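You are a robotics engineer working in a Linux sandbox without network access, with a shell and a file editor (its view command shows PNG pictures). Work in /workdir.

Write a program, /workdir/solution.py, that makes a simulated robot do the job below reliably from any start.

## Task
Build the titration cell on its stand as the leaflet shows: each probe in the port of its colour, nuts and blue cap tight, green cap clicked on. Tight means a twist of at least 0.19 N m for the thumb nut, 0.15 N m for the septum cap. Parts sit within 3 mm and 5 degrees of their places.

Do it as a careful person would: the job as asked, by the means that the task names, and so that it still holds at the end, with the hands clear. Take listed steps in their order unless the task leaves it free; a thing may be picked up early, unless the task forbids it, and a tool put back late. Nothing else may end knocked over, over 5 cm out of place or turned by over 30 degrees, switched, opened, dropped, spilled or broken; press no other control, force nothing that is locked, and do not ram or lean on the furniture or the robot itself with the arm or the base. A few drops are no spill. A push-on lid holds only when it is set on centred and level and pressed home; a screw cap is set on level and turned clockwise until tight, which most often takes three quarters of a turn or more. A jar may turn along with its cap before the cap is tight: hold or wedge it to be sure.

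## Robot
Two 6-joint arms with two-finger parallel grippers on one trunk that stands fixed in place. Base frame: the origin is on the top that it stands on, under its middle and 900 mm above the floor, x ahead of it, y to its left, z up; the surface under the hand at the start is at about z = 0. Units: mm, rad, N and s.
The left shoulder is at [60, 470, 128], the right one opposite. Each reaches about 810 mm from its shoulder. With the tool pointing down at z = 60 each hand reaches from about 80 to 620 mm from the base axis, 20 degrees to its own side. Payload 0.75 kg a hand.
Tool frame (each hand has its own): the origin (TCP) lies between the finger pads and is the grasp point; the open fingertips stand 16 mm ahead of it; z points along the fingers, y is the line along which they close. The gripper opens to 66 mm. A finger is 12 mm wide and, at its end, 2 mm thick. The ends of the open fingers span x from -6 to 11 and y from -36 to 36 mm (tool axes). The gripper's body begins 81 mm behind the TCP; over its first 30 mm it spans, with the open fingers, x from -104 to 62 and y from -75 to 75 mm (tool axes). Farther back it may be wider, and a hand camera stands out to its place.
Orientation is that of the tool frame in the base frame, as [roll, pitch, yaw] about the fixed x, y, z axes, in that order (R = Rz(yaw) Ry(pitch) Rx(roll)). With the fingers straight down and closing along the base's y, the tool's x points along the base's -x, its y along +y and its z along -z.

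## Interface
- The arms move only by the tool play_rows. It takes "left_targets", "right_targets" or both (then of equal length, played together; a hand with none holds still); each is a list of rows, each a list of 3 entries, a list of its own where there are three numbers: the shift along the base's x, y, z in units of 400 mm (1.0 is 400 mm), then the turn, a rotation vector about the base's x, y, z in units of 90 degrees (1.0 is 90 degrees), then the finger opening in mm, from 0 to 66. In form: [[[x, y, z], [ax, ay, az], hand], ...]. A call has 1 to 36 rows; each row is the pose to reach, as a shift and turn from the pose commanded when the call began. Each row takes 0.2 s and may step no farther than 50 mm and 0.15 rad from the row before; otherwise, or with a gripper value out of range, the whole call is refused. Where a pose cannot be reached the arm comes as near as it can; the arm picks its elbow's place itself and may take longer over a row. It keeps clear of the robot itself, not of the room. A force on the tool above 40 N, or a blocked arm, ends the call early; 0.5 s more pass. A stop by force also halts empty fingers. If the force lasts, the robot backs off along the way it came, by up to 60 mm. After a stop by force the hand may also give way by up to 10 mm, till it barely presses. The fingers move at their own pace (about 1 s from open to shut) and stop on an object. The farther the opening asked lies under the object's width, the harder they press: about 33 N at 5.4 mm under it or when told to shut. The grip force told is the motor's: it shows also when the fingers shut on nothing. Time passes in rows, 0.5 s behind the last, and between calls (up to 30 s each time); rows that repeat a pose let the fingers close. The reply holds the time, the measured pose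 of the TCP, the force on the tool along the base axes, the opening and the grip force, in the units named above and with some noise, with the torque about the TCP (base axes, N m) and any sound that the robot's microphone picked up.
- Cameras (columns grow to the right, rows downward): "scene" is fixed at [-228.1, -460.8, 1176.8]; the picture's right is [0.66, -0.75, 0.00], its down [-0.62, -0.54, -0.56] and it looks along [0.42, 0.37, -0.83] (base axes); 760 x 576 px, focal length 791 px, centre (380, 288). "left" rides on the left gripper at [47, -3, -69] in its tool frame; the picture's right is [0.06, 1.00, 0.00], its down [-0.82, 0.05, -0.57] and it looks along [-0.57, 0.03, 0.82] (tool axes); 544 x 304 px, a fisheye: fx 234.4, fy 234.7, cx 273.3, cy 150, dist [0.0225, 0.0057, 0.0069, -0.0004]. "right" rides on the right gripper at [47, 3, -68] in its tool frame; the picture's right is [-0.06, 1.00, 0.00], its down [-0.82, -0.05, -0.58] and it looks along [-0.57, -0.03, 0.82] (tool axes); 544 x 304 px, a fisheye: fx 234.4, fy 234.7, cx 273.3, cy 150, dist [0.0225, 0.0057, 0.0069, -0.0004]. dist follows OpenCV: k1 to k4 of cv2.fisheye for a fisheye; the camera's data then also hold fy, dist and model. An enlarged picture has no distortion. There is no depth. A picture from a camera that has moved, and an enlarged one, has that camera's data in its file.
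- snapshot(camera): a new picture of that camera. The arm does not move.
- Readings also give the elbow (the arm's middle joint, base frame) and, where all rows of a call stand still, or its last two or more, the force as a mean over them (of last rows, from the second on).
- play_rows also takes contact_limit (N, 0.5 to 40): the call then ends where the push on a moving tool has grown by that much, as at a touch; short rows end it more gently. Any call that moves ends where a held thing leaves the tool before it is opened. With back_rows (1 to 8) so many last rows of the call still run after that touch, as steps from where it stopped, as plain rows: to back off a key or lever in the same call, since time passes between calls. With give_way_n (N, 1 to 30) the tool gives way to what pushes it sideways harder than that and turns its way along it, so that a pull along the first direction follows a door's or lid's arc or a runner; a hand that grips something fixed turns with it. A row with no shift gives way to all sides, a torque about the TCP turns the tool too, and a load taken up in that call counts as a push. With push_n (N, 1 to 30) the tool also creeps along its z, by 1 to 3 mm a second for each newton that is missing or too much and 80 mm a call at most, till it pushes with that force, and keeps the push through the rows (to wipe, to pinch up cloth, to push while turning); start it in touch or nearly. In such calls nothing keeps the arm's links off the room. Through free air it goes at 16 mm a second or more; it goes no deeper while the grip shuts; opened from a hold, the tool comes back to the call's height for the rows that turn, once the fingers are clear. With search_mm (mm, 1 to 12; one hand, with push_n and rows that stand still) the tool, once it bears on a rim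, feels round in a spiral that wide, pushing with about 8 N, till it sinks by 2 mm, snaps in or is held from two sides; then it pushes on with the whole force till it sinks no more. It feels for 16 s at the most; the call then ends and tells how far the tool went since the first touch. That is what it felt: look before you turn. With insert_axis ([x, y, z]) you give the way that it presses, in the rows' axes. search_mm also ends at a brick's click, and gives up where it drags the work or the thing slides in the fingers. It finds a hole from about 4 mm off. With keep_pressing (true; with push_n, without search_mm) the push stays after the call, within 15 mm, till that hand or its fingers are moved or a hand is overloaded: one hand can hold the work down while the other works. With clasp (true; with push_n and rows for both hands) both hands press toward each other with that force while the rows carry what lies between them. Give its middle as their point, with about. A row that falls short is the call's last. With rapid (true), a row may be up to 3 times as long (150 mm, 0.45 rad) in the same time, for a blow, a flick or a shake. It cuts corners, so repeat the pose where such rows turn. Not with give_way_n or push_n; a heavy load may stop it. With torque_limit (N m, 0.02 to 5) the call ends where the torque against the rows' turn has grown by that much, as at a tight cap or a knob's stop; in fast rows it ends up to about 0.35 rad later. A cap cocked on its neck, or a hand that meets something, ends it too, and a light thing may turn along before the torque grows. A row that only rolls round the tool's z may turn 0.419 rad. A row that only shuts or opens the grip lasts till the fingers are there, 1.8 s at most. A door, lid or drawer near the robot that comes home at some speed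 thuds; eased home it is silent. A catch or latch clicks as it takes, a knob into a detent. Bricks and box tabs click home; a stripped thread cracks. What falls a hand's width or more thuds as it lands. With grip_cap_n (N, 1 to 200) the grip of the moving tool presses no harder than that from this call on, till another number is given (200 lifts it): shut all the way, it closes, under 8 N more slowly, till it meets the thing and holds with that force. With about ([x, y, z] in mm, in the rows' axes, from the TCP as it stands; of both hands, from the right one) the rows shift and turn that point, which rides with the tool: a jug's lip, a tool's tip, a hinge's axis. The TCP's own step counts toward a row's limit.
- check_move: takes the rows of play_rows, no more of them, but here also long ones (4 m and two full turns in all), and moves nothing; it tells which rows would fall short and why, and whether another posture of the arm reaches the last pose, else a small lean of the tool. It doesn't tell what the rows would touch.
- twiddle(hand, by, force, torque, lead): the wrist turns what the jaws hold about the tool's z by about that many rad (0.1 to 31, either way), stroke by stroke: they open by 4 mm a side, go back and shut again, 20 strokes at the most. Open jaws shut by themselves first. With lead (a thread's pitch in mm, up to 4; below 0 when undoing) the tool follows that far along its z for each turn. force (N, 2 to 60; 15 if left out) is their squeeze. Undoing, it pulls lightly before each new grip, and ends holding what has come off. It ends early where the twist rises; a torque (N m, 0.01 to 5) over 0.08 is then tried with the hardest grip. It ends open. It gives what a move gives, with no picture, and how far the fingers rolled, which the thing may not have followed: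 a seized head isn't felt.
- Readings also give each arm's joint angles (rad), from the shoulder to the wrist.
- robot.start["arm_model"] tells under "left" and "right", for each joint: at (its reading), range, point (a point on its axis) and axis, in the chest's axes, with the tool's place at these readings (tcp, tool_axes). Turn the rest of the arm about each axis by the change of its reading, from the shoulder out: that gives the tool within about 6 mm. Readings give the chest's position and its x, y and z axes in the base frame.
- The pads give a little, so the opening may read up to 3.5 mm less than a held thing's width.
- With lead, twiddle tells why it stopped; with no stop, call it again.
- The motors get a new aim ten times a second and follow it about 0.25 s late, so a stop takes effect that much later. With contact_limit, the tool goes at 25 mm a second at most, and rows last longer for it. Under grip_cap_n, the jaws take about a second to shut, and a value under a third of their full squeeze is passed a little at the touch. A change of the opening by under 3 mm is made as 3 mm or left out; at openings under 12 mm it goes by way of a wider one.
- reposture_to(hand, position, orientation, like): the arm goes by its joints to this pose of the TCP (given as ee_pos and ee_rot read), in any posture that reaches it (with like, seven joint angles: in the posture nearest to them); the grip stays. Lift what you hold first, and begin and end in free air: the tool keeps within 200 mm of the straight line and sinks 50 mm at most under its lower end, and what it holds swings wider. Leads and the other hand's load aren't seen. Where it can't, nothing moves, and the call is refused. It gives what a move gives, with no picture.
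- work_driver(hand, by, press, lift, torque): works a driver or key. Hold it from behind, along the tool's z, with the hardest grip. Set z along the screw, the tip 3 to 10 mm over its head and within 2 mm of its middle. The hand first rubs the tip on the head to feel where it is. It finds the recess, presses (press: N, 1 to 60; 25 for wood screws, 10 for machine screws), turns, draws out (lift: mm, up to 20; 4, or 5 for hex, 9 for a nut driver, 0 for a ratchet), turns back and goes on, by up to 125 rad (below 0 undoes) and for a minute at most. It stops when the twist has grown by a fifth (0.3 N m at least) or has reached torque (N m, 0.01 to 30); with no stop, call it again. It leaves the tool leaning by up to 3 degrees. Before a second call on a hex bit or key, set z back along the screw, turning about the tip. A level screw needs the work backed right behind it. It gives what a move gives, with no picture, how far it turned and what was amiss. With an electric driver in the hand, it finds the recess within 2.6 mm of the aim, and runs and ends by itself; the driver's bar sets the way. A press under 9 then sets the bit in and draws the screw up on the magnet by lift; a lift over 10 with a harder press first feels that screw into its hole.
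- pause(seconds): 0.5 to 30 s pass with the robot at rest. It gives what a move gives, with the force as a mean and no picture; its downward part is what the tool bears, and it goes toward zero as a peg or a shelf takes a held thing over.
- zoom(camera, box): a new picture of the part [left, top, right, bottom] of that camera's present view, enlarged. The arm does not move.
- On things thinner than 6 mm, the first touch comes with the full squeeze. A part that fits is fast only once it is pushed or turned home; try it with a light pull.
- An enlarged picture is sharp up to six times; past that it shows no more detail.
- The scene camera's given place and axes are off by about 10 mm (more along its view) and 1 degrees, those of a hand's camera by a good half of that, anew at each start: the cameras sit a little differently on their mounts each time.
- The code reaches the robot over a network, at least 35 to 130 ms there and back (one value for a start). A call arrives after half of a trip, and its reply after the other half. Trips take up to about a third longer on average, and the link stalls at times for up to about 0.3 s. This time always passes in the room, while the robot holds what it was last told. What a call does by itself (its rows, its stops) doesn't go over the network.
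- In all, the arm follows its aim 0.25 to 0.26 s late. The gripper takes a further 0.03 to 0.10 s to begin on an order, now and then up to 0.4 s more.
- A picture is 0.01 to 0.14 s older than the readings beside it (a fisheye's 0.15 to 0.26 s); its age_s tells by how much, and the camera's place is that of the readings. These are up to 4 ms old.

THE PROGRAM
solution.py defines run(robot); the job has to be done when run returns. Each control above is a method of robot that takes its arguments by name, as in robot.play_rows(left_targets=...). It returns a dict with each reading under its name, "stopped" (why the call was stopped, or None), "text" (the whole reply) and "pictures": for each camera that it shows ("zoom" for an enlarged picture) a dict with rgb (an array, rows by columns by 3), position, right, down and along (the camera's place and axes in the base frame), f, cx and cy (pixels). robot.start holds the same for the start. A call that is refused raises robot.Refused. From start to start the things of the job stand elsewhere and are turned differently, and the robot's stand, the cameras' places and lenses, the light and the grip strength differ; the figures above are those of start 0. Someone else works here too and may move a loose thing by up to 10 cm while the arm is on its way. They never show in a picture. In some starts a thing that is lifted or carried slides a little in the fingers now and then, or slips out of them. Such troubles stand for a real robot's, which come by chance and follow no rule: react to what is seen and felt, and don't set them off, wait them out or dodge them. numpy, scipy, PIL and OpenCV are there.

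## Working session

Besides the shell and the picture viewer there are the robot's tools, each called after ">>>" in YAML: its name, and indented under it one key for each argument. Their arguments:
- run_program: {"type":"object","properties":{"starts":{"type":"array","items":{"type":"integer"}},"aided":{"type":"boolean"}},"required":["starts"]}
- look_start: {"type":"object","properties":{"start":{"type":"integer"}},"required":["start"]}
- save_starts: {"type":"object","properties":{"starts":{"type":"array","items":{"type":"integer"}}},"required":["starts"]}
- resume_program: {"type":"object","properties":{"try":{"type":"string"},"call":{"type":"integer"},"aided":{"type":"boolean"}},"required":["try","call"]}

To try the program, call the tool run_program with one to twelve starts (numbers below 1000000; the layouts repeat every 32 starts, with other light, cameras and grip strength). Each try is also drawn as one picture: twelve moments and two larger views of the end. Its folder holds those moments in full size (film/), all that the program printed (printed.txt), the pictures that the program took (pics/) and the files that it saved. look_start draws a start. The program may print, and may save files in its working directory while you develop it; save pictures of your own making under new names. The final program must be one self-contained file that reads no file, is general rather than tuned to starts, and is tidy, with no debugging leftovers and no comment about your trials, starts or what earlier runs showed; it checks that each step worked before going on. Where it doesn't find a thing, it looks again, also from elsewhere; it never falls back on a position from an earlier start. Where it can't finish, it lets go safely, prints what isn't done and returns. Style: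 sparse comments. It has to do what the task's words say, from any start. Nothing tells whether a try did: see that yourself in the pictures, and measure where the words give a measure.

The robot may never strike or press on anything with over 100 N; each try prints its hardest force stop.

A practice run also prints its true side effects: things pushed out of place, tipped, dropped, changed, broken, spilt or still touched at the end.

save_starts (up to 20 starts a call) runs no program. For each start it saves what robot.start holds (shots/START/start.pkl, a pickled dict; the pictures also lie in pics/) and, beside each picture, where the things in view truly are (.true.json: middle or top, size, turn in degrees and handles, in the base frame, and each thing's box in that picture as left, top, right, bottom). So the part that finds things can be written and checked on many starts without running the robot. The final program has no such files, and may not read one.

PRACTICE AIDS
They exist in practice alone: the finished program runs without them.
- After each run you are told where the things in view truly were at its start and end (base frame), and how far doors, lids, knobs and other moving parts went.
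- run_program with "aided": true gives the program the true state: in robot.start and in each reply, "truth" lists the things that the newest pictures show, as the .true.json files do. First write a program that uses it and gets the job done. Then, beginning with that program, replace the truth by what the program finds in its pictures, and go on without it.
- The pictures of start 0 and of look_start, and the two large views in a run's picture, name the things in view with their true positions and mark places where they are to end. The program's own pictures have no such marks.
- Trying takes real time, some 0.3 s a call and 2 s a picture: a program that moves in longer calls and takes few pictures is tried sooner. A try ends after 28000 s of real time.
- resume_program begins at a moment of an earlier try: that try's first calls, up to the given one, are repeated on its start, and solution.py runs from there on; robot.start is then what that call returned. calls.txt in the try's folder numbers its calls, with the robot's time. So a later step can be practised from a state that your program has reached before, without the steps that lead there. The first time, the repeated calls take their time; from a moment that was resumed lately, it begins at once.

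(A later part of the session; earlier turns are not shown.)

View /workdir/tmp/a.png

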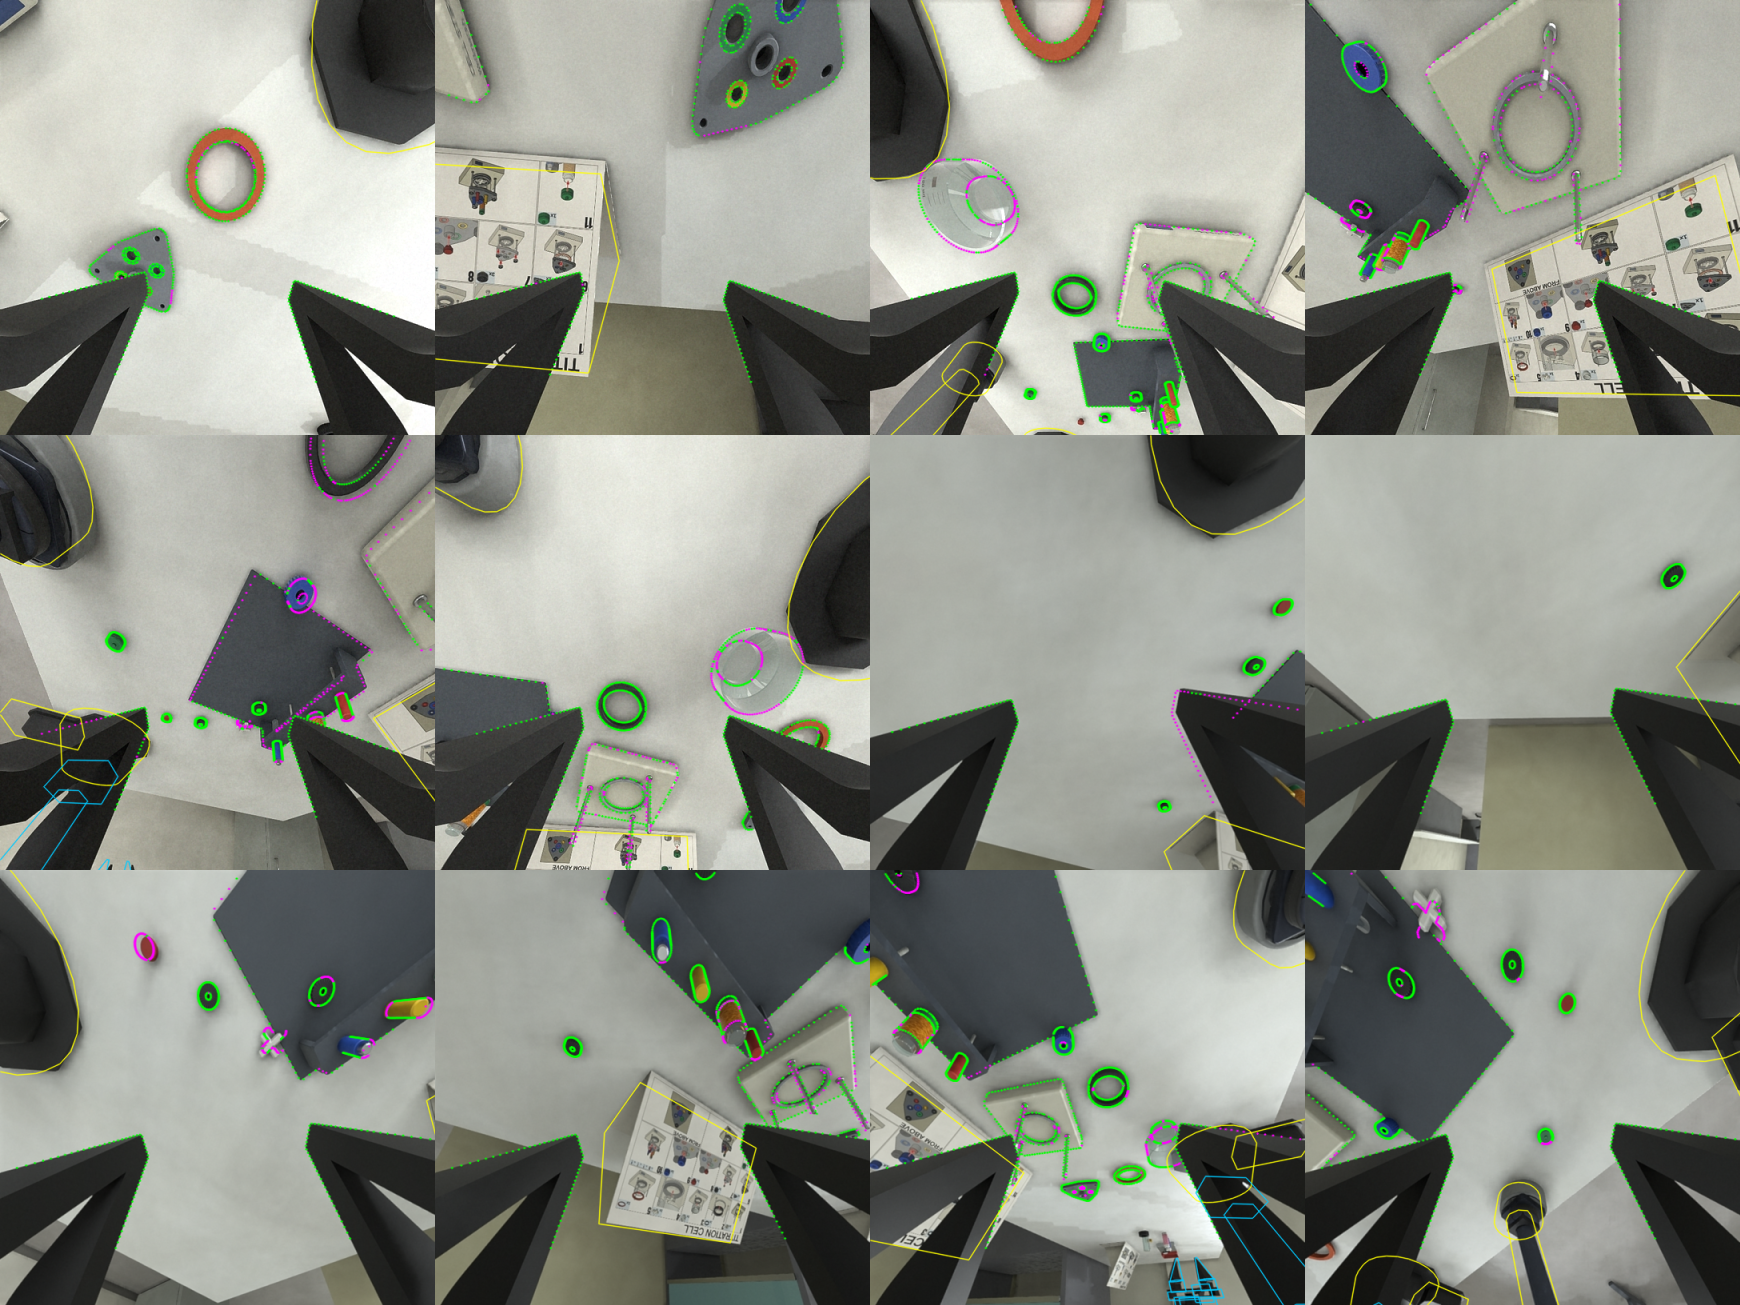

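```bash
cd /workdir; ls; wc -l src/* dev/*.py; cat src/00_geom.py src/10_shapes.py src/15_parts.py
```

```text
dev
mont.py
pics
runs
shots
solution.py
src
start0
tmp
   93 src/00_geom.py
  152 src/10_shapes.py
   67 src/15_parts.py
  160 src/20_vision.py
  103 src/25_robot.py
   88 src/30_belief.py
  259 src/35_world.py
   36 dev/base0.py
   79 dev/c1.py
    7 dev/c2.py
   56 dev/c3.py
   34 dev/d1.py
    8 dev/d2.py
   44 dev/d3.py
   53 dev/dims.py
   24 dev/e1.py
   34 dev/e2.py
   28 dev/e3.py
   26 dev/e4.py
   52 dev/lib.py
   22 dev/m0.py
   24 dev/m1.py
    8 dev/m2.py
   16 dev/m3.py
   17 dev/t1.py
   29 dev/t2.py
   20 dev/v1.py
   21 dev/v2.py
   89 dev/vis0.py
 1649 total
"""Builds the titration cell. Units: mm, rad, N. A twist is (rotation, shift)."""
from functools import cache, cached_property
from itertools import islice, product

import cv2
import numpy as np
from scipy.spatial import ConvexHull
from scipy.spatial.transform import Rotation

cv2.setNumThreads(1)
DEG = np.pi / 180
EX, EY, EZ = np.eye(3)
norm = np.linalg.norm


class Trouble(Exception):
    """A step did not work."""


# ---------------------------------------------------------------- geometry

def unit(v):
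    return v / np.maximum(norm(v, axis=-1, keepdims=True), 1e-12)


def dot(a, b):
    return (a * b).sum(-1)


def wrap(angle):
    return (angle + np.pi) % (2 * np.pi) - np.pi


def polar(radius, angle, z=0.0):
    return np.array([radius * np.cos(angle), radius * np.sin(angle), z])


def pose(shift=(0, 0, 0), turn=None):
    T = np.eye(4)
    T[:3, 3] = shift
    if turn is not None:
        T[:3, :3] = cv2.Rodrigues(np.asarray(turn, float))[0]
    return T


def rot(turn):
    return pose(turn=turn)


def exp(twist):
    return pose(twist[3:], twist[:3])


def log(T):
    return np.r_[Rotation.from_matrix(T[:3, :3]).as_rotvec(), T[:3, 3]]


def inv(T):
    out = np.eye(4)
    out[:3, :3] = T[:3, :3].T
    out[:3, 3] = -T[:3, 3] @ T[:3, :3]
    return out


def carry(T, points):
    return np.asarray(points) @ T[:3, :3].T + T[:3, 3]


def adjoint(T):
    x, y, z = T[:3, 3]
    out = np.zeros((6, 6))
    out[:3, :3] = out[3:, 3:] = T[:3, :3]
    out[3:, :3] = np.array([[0, -z, y], [z, 0, -x], [-y, x, 0]]) @ T[:3, :3]
    return out


def angle_between(a, b):
    return np.arccos(np.clip(unit(a) @ unit(b), -1, 1))


def swing(a, b):
    """The shortest turn that takes direction a to direction b."""
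    return unit(np.cross(a, b)) * angle_between(a, b)


def yaw_of(T):
    return np.arctan2(T[1, 0], T[0, 0])


def thin(count, most):
    return np.linspace(0, count - 1, min(count, most)).round().astype(int)


# ---------------------------------------------------------------- shapes

def tint(r, g, b, enough):
    """Colour step from outside to inside of an edge, scaled so that 1 is a clear edge."""
    return np.array([r, g, b]) / enough


RED, ORANGE = tint(1, -.5, -.5, .09), tint(1, -.2, -.8, .09)
YELLOW, GREEN = tint(.55, .45, -1, .09), tint(-.8, 1, -.2, .06)
BLUE, BEIGE = tint(-.7, -.3, 1, .07), tint(.55, .45, -1, .016)
BLACK, GREY = tint(-1, -1, -1, .27), tint(-1, -1, -1, .15)
STEEL, SLATE = tint(-1, -.9, -.5, .1), tint(-1, -.8, .6, .06)
WHITE, GLASS = tint(1, 1, 1, .07), tint(-1, .4, -.4, .022)


def circle(radius, z, at=(0, 0), n=48):
    a = np.arange(n) * 2 * np.pi / n
    return np.c_[at[0] + radius * np.cos(a), at[1] + radius * np.sin(a), np.full(n, float(z))]


def rim(radius, z, colour, at=(0, 0), out=(1, 0), faces=((0, 1), (0, -1))):
    """Edge samples of a circle, by default a painted one. Directions are (outward, upward)."""
    n = int(np.clip(radius * 3, 16, 96))
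    radial = circle(1, 0, n=n)
    out, n1, n2 = (unit(radial * r + EZ * up) for r, up in (out, *faces))
    return np.stack([circle(radius, z, at, n), np.cross(EZ, radial) * 8 * radius / n, out, n1, n2,
                     np.tile(colour, (n, 1))], 1)


class Solid:
    """A convex body, perhaps with a bore. Each edge sample holds its point, its stretch of
    the edge, the outward direction, the normals of its two faces and its colour step."""

    def __init__(self, corners, colour=None, rough=None, bore=0, lip=(0, 0), at=(0, 0), clear=False):
        self.corners = np.array(corners if rough is None else rough, float)
        self.colour, self.bore, self.at, self.clear = colour, bore, np.array(at), clear
        self.hull = ConvexHull(self.corners)
        self.planes = np.unique(self.hull.equations.round(5), axis=0)
        self.low, self.high = self.corners.min(0), self.corners.max(0)
        self.middle = (self.low + self.high) / 2
        self.radius = norm(self.corners - self.middle, axis=1).max()
        self.edges = np.zeros((0, 6, 3))
        if colour is not None:
            self.edges = np.concatenate([self.sample_edges(ConvexHull(corners)), *self.lips(lip)])

    def sample_edges(self, hull):
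        face = np.repeat(np.arange(len(hull.simplices)), 3)
        side = np.tile(np.arange(3), len(hull.simplices))
        other = hull.neighbors[face, side]
        n1, n2 = hull.equations[face, :3], hull.equations[other, :3]
        a, b = (hull.points[hull.simplices[face, (side + k) % 3]] for k in (1, 2))
        rows = np.flatnonzero((face < other) & (dot(n1, n2) < 1 - 1e-6))
        count = np.ceil(norm(b - a, axis=1)[rows] / np.clip(self.radius / 16, 1.2, 12))
        share = np.concatenate([(np.arange(c) + .5) / c for c in count])[:, None]
        i = np.repeat(rows, count.astype(int))
        stretch = (b - a)[i] / np.repeat(count, count.astype(int))[:, None]
        return np.stack([a[i] + share * (b - a)[i], stretch, unit(n1 + n2)[i],
                         n1[i], n2[i], np.tile(self.colour, (len(i), 1))], 1)

    def lips(self, bevels):
        """The edges of the bore's bevels at its lower and upper end."""
        return [rim(self.bore + wider, z, self.colour, self.at, np.add(*faces), faces)
                for end, up, bevel in zip((self.low[2], self.high[2]), (-1, 1), bevels) if self.bore
                for wider, z, *faces in ((0, end - up * bevel, (-1, 0), (-1, up)),
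                                         (bevel, end, (-1, up), (0, up)))]

    def hides(self, points, eye, grow, behind=False):
        """Which lines from the points to the eye pass through the body."""
        ray = eye - points
        depth = points @ self.planes[:, :3].T + self.planes[:, 3] - grow
        rate = ray @ self.planes[:, :3].T
        t = -depth / np.where(abs(rate) < 1e-9, 1e-9, rate)
        enter = np.maximum(np.where(rate < 0, t, -9).max(1), np.where(behind, -9, 0))
        leave = np.minimum(np.where(rate >= 0, t, 9).min(1), 1)
        hit = enter < leave
        if self.bore:
            ends = [norm(points[:, :2] + ray[:, :2] * t[:, None] - self.at, axis=1)
                    for t in (enter, leave)]
            hit &= np.maximum(*ends) > self.bore - grow + (grow < 0) * .6
        return hit

    def distance(self, points):
        """How far the points lie outside the body (at least), below zero inside it."""
        out = (points @ self.planes[:, :3].T + self.planes[:, 3]).max(1)
        return np.maximum(out, self.bore - norm(points[:, :2] - self.at, axis=1)) if self.bore else out

    def surface(self):
        step = np.clip(self.radius / 14, 4, 14)
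        out = []
        for a, b, c in self.corners[self.hull.simplices]:
            n = int(max(norm(a - b), norm(b - c), norm(c - a)) / step * 1.5) + 1
            i, j = np.nonzero(np.add.outer(np.arange(n + 1), np.arange(n + 1)) <= n)
            out.append(a + np.outer(i / n, b - a) + np.outer(j / n, c - a))
        out = np.vstack([self.corners, *out])
        if self.bore:
            out = out[norm(out[:, :2] - self.at, axis=1) > self.bore]
        return out[np.unique((out / step).round(), axis=0, return_index=True)[1]]


def lathe(profile, colour=None, at=(0, 0), **more):
    fine, rough = (np.vstack([circle(r, z, at, n) for r, z in profile])
                   for n in (48, 24 if profile[0][0] > 20 else 12))
    return Solid(fine, colour, rough, at=at, **more)


def drum(radius, z0, z1, bevel, colour=None, **more):
    return lathe([(radius - bevel, z0), (radius, z0 + bevel), (radius, z1 - bevel),
                  (radius - bevel, z1)], colour, **more)


def block(xs, ys, zs, colour=None, bevel=0.0, place=np.eye(4)):
    corners = np.array(list(product(xs, ys, zs)), float)
    inward = np.sign(corners.mean(0) - corners) * bevel
    return Solid(carry(place, np.vstack([corners + inward * (1 - e) for e in np.eye(3)])), colour)


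class Shape:
    """Solids and painted edges. turn is the angle after which it looks alike (0: round)."""

    def __init__(self, solids, marks=(), turn=0.0, trim=None):
        self.solids, self.turn = solids, turn
        self.edges = np.concatenate([s.edges for s in solids] + list(marks))
        if trim:
            self.edges = self.edges[trim(self.edges[:, 0])]
        self.corners = np.vstack([s.corners for s in solids])
        self.middle = (self.corners.min(0) + self.corners.max(0)) / 2
        self.radius = norm(self.corners - self.middle, axis=1).max()
        self.height = self.corners[:, 2].max()

    @cached_property
    def points(self):
        return np.vstack([s.surface() for s in self.solids])

    def distance(self, points):
        return np.min([solid.distance(points) for solid in self.solids], axis=0)

    def outline(self, eye, most):
        """Visible edge points, the normals of their planes of sight, their colour steps."""
        point, along, out, n1, n2, colour = self.edges.transpose(1, 0, 2)
        sight = unit(eye - point)
        keep = np.flatnonzero(dot(n1, sight) * dot(n2, sight) < 0)
        length = np.cumsum(norm(np.cross(along[keep], sight[keep]), axis=1))
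        keep = keep[np.unique(np.searchsorted(length, np.linspace(0, length[-1:].sum(), most)[1:-1]))] \
            if len(keep) else keep
        for solid in self.solids:
            alike = (colour[keep] == solid.colour).all(1) & (dot(n1[keep], n2[keep]) > -.99)
            if not solid.clear:
                keep = keep[~solid.hides(point[keep], eye, -.35, alike)]
        normal = unit(np.cross(along[keep], sight[keep]))
        return point[keep], normal * np.sign(dot(normal, out[keep]))[:, None], colour[keep]


# ---------------------------------------------------------------- the parts

DECK, ROD_TOP, PLATE = 36.0, 153.0, 14.4
RODS = [polar(66, a * DEG)[:2] for a in (90, 210, 330)]
PORTS = {name: polar(30, a * DEG)[:2] for name, a in
         (("electrode", 45), ("drying tube", 135), ("dosing tip", 225), ("drain tube", 315))}
SLOTS = {"drain tube": (-75, 80, 8), "drying tube": (-25, 80, 61),
         "dosing tip": (25, 80, 8), "electrode": (75, 80, 8)}


def stand_shape():
    solids = [block((-80, 80), (-85, 85), (0, DECK), BEIGE, 3.8),
              lathe([(46.2, DECK), (46.2, DECK + 6)], SLATE, bore=39.2, lip=(0, 2))]
    solids += [lathe([(3, DECK), (3, ROD_TOP - 2), (1.8, ROD_TOP)], STEEL, at) for at in RODS]
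    return Shape(solids, turn=2 * np.pi)


def head_shape():
    plan = np.array([carry(rot(a * DEG * EZ), [x, y, 0])[:2] for a in (0, 120, 240)
                     for x, y in ((3.2, 77.6), (-3.2, 77.6), (8.6, 74.4), (-8.6, 74.4), (0, -53))])
    plate = Solid([(x, y, z) for x, y in plan for z in (0, PLATE)], GREY)
    marks = []
    for at, colour, inner in zip(PORTS.values(), (BLUE, GREEN, YELLOW, RED), (7.5, 8.5, 6, 6)):
        marks += [rim(inner + 4, PLATE, colour, at), rim(inner, PLATE, colour, at, (-1, 0))]
    return Shape([plate, drum(10.5, PLATE - 1, 32, .8)], marks, 2 * np.pi)


def rack_shape():
    legs = [block((x - 3, x + 3), (62, 98), (4, 62), GREY) for x in (-99, 99)]
    return Shape([block((-125, 125), (-110, 110), (0, 4), GREY),
                  block((-102, 102), (62, 98), (62, 74), GREY, 1), *legs], turn=2 * np.pi)


def tube_probe(colour):
    return Shape([lathe([(7.05, 66), (7.05, 108.5), (5.55, 110)], colour), drum(2, 0, 66, .5)])


def drying_tube_shape():
    solids = [lathe([(12.1, 16.2), (12.1, 26.7)], GREEN), lathe([(12.1, 26.7), (12.1, 67)], ORANGE),
              drum(12, 66.8, 71, .1), drum(8.7, 71, 80, .5, clear=True), drum(6.5, 0, 16, .5, clear=True)]
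    return Shape(solids, [rim(12.1, z, colour, out=(0, 1), faces=((1, 0), (-1, 0)))
                          for z, colour in ((26.7, GREEN), (66.9, ORANGE))])


SHAPES = {
    "stand": stand_shape(),
    "rack": rack_shape(),
    "head": head_shape(),
    "seal ring": Shape([drum(50, 7, 12, .6, ORANGE, bore=39), drum(42.6, 0, 7, .6, ORANGE, bore=39)]),
    "centring ring": Shape([drum(38.8, 0, 16, 1, BLACK, bore=30.65, lip=(1.45, 1.45))]),
    "glass": Shape([lathe([(29.2, 19), (47.2, 40), (47.2, 81.3)], GLASS, clear=True),
                    lathe([(29.2, 0), (29.2, 19)], GLASS, clear=True)]),
    "blue cap": Shape([drum(15.65, 0, 21.2, 1, BLUE)], [rim(5.4, 21.2, BLACK)]),
    "green cap": Shape([lathe([(12, 0), (12.4, .5), (12.4, 13.3), (10.6, 15.1)], GREEN),
                        drum(3, 15, 19, .8, GREEN)]),
    "septum": Shape([drum(9.7, 6.1, 14, .7, RED), drum(6.1, 0, 6.1, 1.1, RED)]),
    "nut": Shape([drum(13.2, 6, 17, .85, BLACK), drum(7, 0, 6, .3)], [rim(3.3, 17, BLACK)]),
    "cross": Shape([block((-19, 19), (-5, 5), (0, 12), WHITE, 3),
                    block((-5, 5), (-19, 19), (0, 12), WHITE, 3)], turn=np.pi / 2),
    "drain tube": tube_probe(RED),
    "dosing tip": tube_probe(YELLOW),
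    "electrode": Shape([lathe([(8, 66), (8, 107), (6.9, 108.1)], BLUE), drum(4.8, 108, 118, .8),
                        drum(5, 0, 66, .5, clear=True)]),
    "drying tube": drying_tube_shape(),
}
```

```bash
cd /workdir; cat src/20_vision.py src/25_robot.py src/30_belief.py
```

```text
# ---------------------------------------------------------------- pictures

def balance_of(rgb):
    """Gains that turn the table, the most common bright surface, grey."""
    pixels = cv2.blur(rgb, (5, 5))[::4, ::4].reshape(-1, 3).astype(float) + 1
    level = pixels.mean(1)
    pixels = pixels[(level > np.percentile(level, 55)) & (pixels.max(1) < 252)]
    return 1 / np.median(pixels / pixels.mean(1, keepdims=True), axis=0)


class Picture:
    def __init__(self, data, balance):
        axes = np.array([data["right"], data["down"], data["along"]]).T
        self.stated = pose(data["position"], Rotation.from_matrix(axes).as_rotvec())
        self.f = data["f"]
        self.centre = np.array([data["cx"], data["cy"]]) - .5
        self.size = np.array(data["rgb"].shape[1::-1])
        image = data["rgb"].astype(np.float32) * balance.astype(np.float32)
        self.levels = [cv2.GaussianBlur(image, (0, 0), .6)]
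        for _ in range(4):
            self.levels.append(cv2.pyrDown(self.levels[-1]))

    def pixel(self, points):
        return points[..., :2] / np.maximum(points[..., 2:], 1) * self.f + self.centre

    def inside(self, uv, border=3):
        return ((uv > border) & (uv < self.size - border)).all(-1)

    def sample(self, uv, level=0):
        grid = (uv.reshape(len(uv), -1, 2) / 2 ** level).astype(np.float32, copy=False)
        out = cv2.remap(self.levels[level], grid, None, cv2.INTER_LINEAR,
                        borderMode=cv2.BORDER_REPLICATE)
        return out.reshape(*uv.shape[:-1], 3)

    def project(self, T, points, normals):
        """Pixels, outward picture normals and pixels per mm of edge points."""
        points, normals = carry(T, points), (normals @ T[:3, :3].T)[:, :2]
        length = np.maximum(norm(normals, axis=1), 1e-6)
        return self.pixel(points), normals / length[:, None], self.f / np.maximum(points[:, 2], 1) / length

    def support(self, uv, normals, colours, gap):
        """How clearly (-1 to 1) each edge shows at each of its places uv[edge, place]."""
        level = int(np.clip(np.log2(gap), 0, 4))
        across = (normals[:, None] * gap).astype(np.float32)
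        inner, outer = self.sample(uv - across, level), self.sample(uv + across, level)
        step = ((inner - outer) @ colours[:, :, None].astype(np.float32))[..., 0]
        return np.clip(step / (2 * (inner[..., 1] + outer[..., 1]) + 40), -1, 1)

    def find_edges(self, uv, normals, colours, reach):
        """Offsets along the normals to the best edges, and their strengths."""
        offsets = np.arange(-reach - 2, reach + 2.1, .5)
        line = uv[:, None] + normals[:, None] * offsets[:, None]
        along = normals[:, None, ::-1] * (1, -1)
        profile = sum(self.sample(line + along * k) for k in (-1.2, 0, 1.2)) / 3
        step = ((profile[:, :-4] - profile[:, 4:]) @ colours[:, :, None])[..., 0]
        step /= 2 * profile.mean((1, 2))[:, None] + 20
        left, middle, right = step[:, :-2], step[:, 1:-1], step[:, 2:]
        offsets = offsets[3:-3]
        strength = np.where((middle >= left) & (middle > right), middle, 0).clip(0)
        best = np.arange(len(uv)), (np.sqrt(strength) * np.exp(-.7 * (offsets / reach) ** 2)).argmax(1)
        bend = np.minimum(left - 2 * middle + right, -1e-9)[best]
        return offsets[best[1]] + np.clip(.25 * (left - right)[best] / bend, -.5, .5), strength[best]


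def in_view(picture, T, points, blockers):
    """Which points of a thing at T (camera frame) show in the picture."""
    points = carry(T, points)
    seen = picture.inside(picture.pixel(points)) & (points[:, 2] > 15)
    length = dot(points, points)

    def passes(body, place, grow):
        middle = carry(place, body.middle)
        miss = points * np.clip(points @ middle / length, 0, 1)[:, None] - middle
        return seen & (dot(miss, miss) < (body.radius + grow) ** 2)

    for shape, place, grow in blockers:
        if seen.any() and passes(shape, place, grow).any():
            back = inv(place)
            for solid in shape.solids:
                near = passes(solid, place, grow)
                if near.any() and not solid.clear:
                    seen[near] = ~solid.hides(carry(back, points[near]), back[:3, 3], grow)
    return seen


class Match:
    """Fit of a shape to a picture, from a guess T (camera frame) with covariance spread."""

    def __init__(self, picture, shape, T, spread, blockers):
        self.picture, self.shape, self.guess, self.blockers = picture, shape, T, blockers
        self.spread = spread + np.diag([1e-10] * 3 + [1e-6] * 3)
        self.prior = np.linalg.inv(self.spread)
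        self.twist, self.info = np.zeros(6), np.zeros((6, 6))
        self.score = self.shown = self.count = self.surprise = 0
        if not self.gather():
            return
        reach = self.shift()
        for k in range(6):
            if k in (0, 3) and not self.gather():
                return
            self.refine(max(1.5, reach * .62 ** k))
        self.surprise = self.twist @ self.prior @ self.twist

    @property
    def T(self):
        return self.guess @ exp(self.twist)

    def gather(self):
        edges = self.shape.outline(inv(self.T)[:3, 3], 260)
        seen = in_view(self.picture, self.T, edges[0], self.blockers)
        self.points, self.normals, self.colours = (e[seen] for e in edges)
        self.count, self.shown = seen.sum(), seen.sum() / max(len(seen), 1)
        return self.count >= 12

    def lay_out(self):
        uv, normals, scale = self.picture.project(self.T, self.points, self.normals)
        return uv, normals, scale, np.c_[np.cross(self.points, self.normals), self.normals] * scale[:, None]

    def shift(self):
        """Slides the outline over the picture; returns how far its edges may still be off."""
        uv, normals, _, J = self.lay_out()
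        slide = np.linalg.solve(normals.T @ normals + np.eye(2) * .01, normals.T @ J)
        rest = J - normals @ slide
        reach = np.clip(2.5 * np.sqrt(dot(rest @ self.spread, rest).mean()), 2.5, 9)
        cover = slide @ self.spread @ slide.T + np.eye(2) * .5
        span = np.minimum(3.5 * np.sqrt(np.diag(cover)), 110)
        if span.max() < 5:
            return max(reach, span.max())
        gap = np.clip(span.max() / 14, 1.3, min(4, np.ptp(uv, axis=0).max() / 7 + 1.3))
        steps = [np.arange(-(s // gap), s // gap + 1) * gap for s in span]
        grid = np.stack(np.meshgrid(*steps), -1).reshape(-1, 2)
        i = thin(len(uv), 70)
        score = self.picture.support(uv[i, None] + grid, normals[i], self.colours[i], gap).mean(0)
        weight = np.linalg.inv(cover)
        best = grid[(score - .008 * dot(grid @ weight, grid)).argmax()]
        self.twist = self.spread @ slide.T @ weight @ best
        return max(reach, 1.5 * gap)

    def refine(self, reach):
        uv, normals, scale, J = self.lay_out()
        offset, strength = self.picture.find_edges(uv, normals, self.colours, reach)
        noise = np.hypot(max(.25, reach / 6), .1 * scale)
        trust = np.clip(strength, 0, 1) * (strength > .3) / noise ** 2 * min(1, 24 / len(uv))
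        # A seventh unknown takes up that edges show a little outside or inside their places.
        J = np.c_[J, np.hypot(.2, .08 * scale)]
        prior = np.eye(7)
        prior[:6, :6] = self.prior
        step = np.zeros(7)
        for k in range(5):
            miss = offset - J @ step
            weight = trust / (1 + (miss / np.maximum(2 * noise, reach / (k + 1))) ** 2) ** 2
            H = J.T @ (J * weight[:, None])
            step = np.linalg.solve(H + prior, J.T @ (weight * offset) - prior[:, :6] @ self.twist)
        self.twist = self.twist + step[:6]
        self.info = H[:6, :6] - np.outer(H[6, :6], H[6, :6]) / (H[6, 6] + 1)
        self.miss = (offset - J @ step) / scale
        self.fits = np.clip(strength / .7, 0, 1) * (abs(offset - J @ step) < np.maximum(.8, .4 * scale))
        self.score = self.fits.mean()


# ---------------------------------------------------------------- the robot's build

SIDES = {"left": 1, "right": -1}
SIGNS = {"left": np.array([-1, 1, 1, -1, 1, -1]), "right": np.ones(6)}
AXES = np.array([EZ, EY, EY, EZ, EY, EZ])
LINKS = np.array([(0, 0, 0), (0, 0, 0), (59.55, 0, 300), (0, 0, 200), (0, 0, 100), (0, 0, 199.8)])
LOWEST = np.array([-2.9, -1.7, .5, -1.7, -1.6, -2.95])
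HIGHEST = np.array([2.9, 1.19, 3.0, 1.7, 2.1, 2.95])
TIP = 16.0


def shoulder(side):
    return np.array([60.0, 470.0 * SIDES[side], 128.0])


def chain(side, q):
    frames, T = [], pose(shoulder(side))
    for link, axis, angle in zip(LINKS, AXES, q):
        T = T @ pose(link, axis * angle)
        frames.append(T)
    return np.array(frames)


def joint_twists(frames, about=np.zeros(3)):
    axes = (frames[:, :3, :3] @ AXES[:, :, None])[..., 0]
    return np.vstack([axes.T, np.cross(axes, about - frames[:, :3, 3]).T])


def gravity_load(frames):
    """The torque (N m) that the arm's own weight puts on each joint."""
    load = np.zeros(6)
    for link, at, newtons in ((1, (20, 0, 200), 8), (2, (0, 0, 150), 6), (5, (-8, 0, -130), 9)):
        load[:link + 1] -= joint_twists(frames, carry(frames[link], at))[5, :link + 1] * newtons / 1000
    return load


def solve_joints(side, T):
    """Joint angles with the elbow up and the forearm rolled least, or None out of reach."""
    x, y, z = carry(T, [0, 0, -LINKS[5, 2]]) - shoulder(side)
    upper, fore, crook = norm(LINKS[2]), 300.0, np.arctan2(LINKS[2, 0], LINKS[2, 2])
    bend = (x * x + y * y + z * z - upper ** 2 - fore ** 2) / (2 * upper * fore)
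    if abs(bend) >= 1:
        return None
    bend, waist = np.arccos(bend), np.arctan2(y, x)
    lean = np.arctan2(np.hypot(x, y), z) - np.arctan2(fore * np.sin(bend), upper + fore * np.cos(bend))
    R = (rot(EZ * waist) @ rot(EY * (lean + bend)))[:3, :3].T @ T[:3, :3]
    way = 1 if R[0, 2] >= 0 else -1
    twist = np.arctan2(way * R[1, 2], way * R[0, 2])
    pitch = way * np.arccos(np.clip(R[2, 2], -1, 1))
    roll = yaw_of((rot(EZ * twist) @ rot(EY * pitch))[:3, :3].T @ R)
    return np.array([waist, lean - crook, bend + crook, twist, pitch, roll])


def pose_miss(T, goal):
    """Turn and shift from T to goal, in the base's axes."""
    return np.r_[log(goal @ inv(T))[:3], goal[:3, 3] - T[:3, 3]]


def follow(side, q, goal):
    """Joint angles near q that put the tool at goal."""
    scale = np.array([200, 200, 200, 1, 1, 1])
    for _ in range(3):
        frames = chain(side, q)
        J = joint_twists(frames, frames[-1, :3, 3]) * scale[:, None]
        q = q + np.linalg.solve(J.T @ J + np.eye(6) * 9, J.T @ (pose_miss(frames[-1], goal) * scale))
    return q


def finger(width, side, back=-30):
    """A finger from its tip back to z = back."""
    tip = np.array([(x, y, TIP) for x in (-1.5, 8.6) for y in (-.12, 1.08)])
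    root = np.array([(x, y, -30) for x in (-18.2, 18.4) for y in (4.6, 19.8)])
    corners = np.vstack([tip, tip + (root - tip) * (TIP - back) / (TIP + 30)])
    return (corners + EY * width / 2) * (1, side, 1)


def fingertips(width):
    return Shape([Solid(finger(width, side), BLACK) for side in (1, -1)], trim=lambda p: p[:, 2] > -22)


@cache
def finger_shapes(width):
    roots = [block((-28, 25), side * (width / 2 + np.array([6, 30])), (-82, -50)) for side in (1, -1)]
    return Shape([Solid(finger(width, side, -52)) for side in (1, -1)] + roots)


def strut(a, b, radius):
    a, b = np.array(a, float), np.array(b, float)
    ends = np.vstack([circle(radius, z, n=8) for z in (0, norm(b - a))])
    return Solid(carry(pose(a, swing(EZ, b - a)), ends))


HAND = Shape([block((-29, 23), (-75, 75), (-104, -81)), block((-32, 36), (-40, 40), (-205, -100)),
              block((-104, -30), (-25, 25), (-152, -98)), block((22, 64), (-16, 16), (-112, -66))])
FOREARM = Shape([block((-28, 28), (-48, 48), (-30, 70)), block((-25, 25), (-34, 34), (70, 315))])
UPPER_ARM = Shape([block((-30, 30), (-55, 55), (-25, 60)), block((-20, 20), (-25, 25), (60, 270)),
                   block((-20, 85), (-42, 42), (270, 325))])
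FOOT = Shape([lathe([(112, 0), (112, 22), (72, 45), (66, 125)], at=(8, 0)),
              block((-205, -60), (-48, 48), (0, 45))])
MAST = Shape([drum(48, 0, 75, 1, at=(8, 0)), strut((8, 0, 60), (-153, 5, 568), 26),
              strut((-153, 5, 568), (-105, 10, 690), 45), block((-160, -40), (-85, 95), (650, 740))])


# ---------------------------------------------------------------- what is believed

def spread(tilt=0.0, yaw=0.0, side=0.0, up=0.0):
    return np.array([tilt * DEG, tilt * DEG, yaw * DEG, side, side, up])


class Belief:
    """One Kalman filter over the errors of the arms, the cameras and the places of all things."""
    SIZE = 200

    def __init__(self):
        self.P = np.zeros((self.SIZE, self.SIZE))
        self.members, self.used = [], 0

    def enrol(self, member, size):
        member.index = slice(self.used, self.used + size)
        self.used += size
        self.members.append(member)

    def relate(self, frame, thing):
        """The thing's pose in the frame, and how its error (own axes) hangs on the state."""
        T = thing.T
        J = adjoint(inv(T)) @ (thing.jacobian() - frame.jacobian())
        return inv(frame.T) @ T, J

    def correct(self, J, info, pull):
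        """Takes in a measure of J x, in information form."""
        PJ = self.P @ J.T
        mix = np.linalg.inv(np.eye(len(J)) + info @ J @ PJ)
        change = PJ @ mix @ pull
        self.P -= PJ @ mix @ info @ PJ.T
        self.P = (self.P + self.P.T) / 2
        for member in self.members:
            member.nudge(change[member.index])

    def blend(self, index, rows, sigma=0.0):
        """Replaces the errors at index by rows @ state plus fresh noise."""
        self.P[index] = rows @ self.P
        self.P[:, index] = self.P @ rows.T
        self.P[index, index] += np.diag(np.ones(len(rows)) * sigma ** 2)


class Ground:
    T = np.eye(4)

    def jacobian(self):
        return np.zeros((6, Belief.SIZE))


GROUND = Ground()


class Frame:
    """An uncertain pose relative to a parent."""

    def __init__(self, belief, parent=GROUND, local=np.eye(4), sigma=0.0):
        self.belief = belief
        belief.enrol(self, 6)
        self.reset(parent, local, sigma)

    @property
    def T(self):
        return self.parent.T @ self.local

    def jacobian(self):
        J = self.parent.jacobian()
        J[:, self.index] += adjoint(self.T)
        return J

    def nudge(self, change):
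        self.local = self.local @ exp(change)

    def loosen(self, sigma, keep=1.0):
        self.belief.blend(self.index, np.eye(Belief.SIZE)[self.index] * keep, sigma)

    def reset(self, parent, local, sigma):
        self.parent, self.local = parent, local
        self.loosen(sigma, 0.0)

    def attach(self, parent):
        self.local, J = self.belief.relate(parent, self)
        self.belief.blend(self.index, J)
        self.parent = parent

    def rides_on(self, frame):
        return self.parent is frame or isinstance(self.parent, Frame) and self.parent.rides_on(frame)
```

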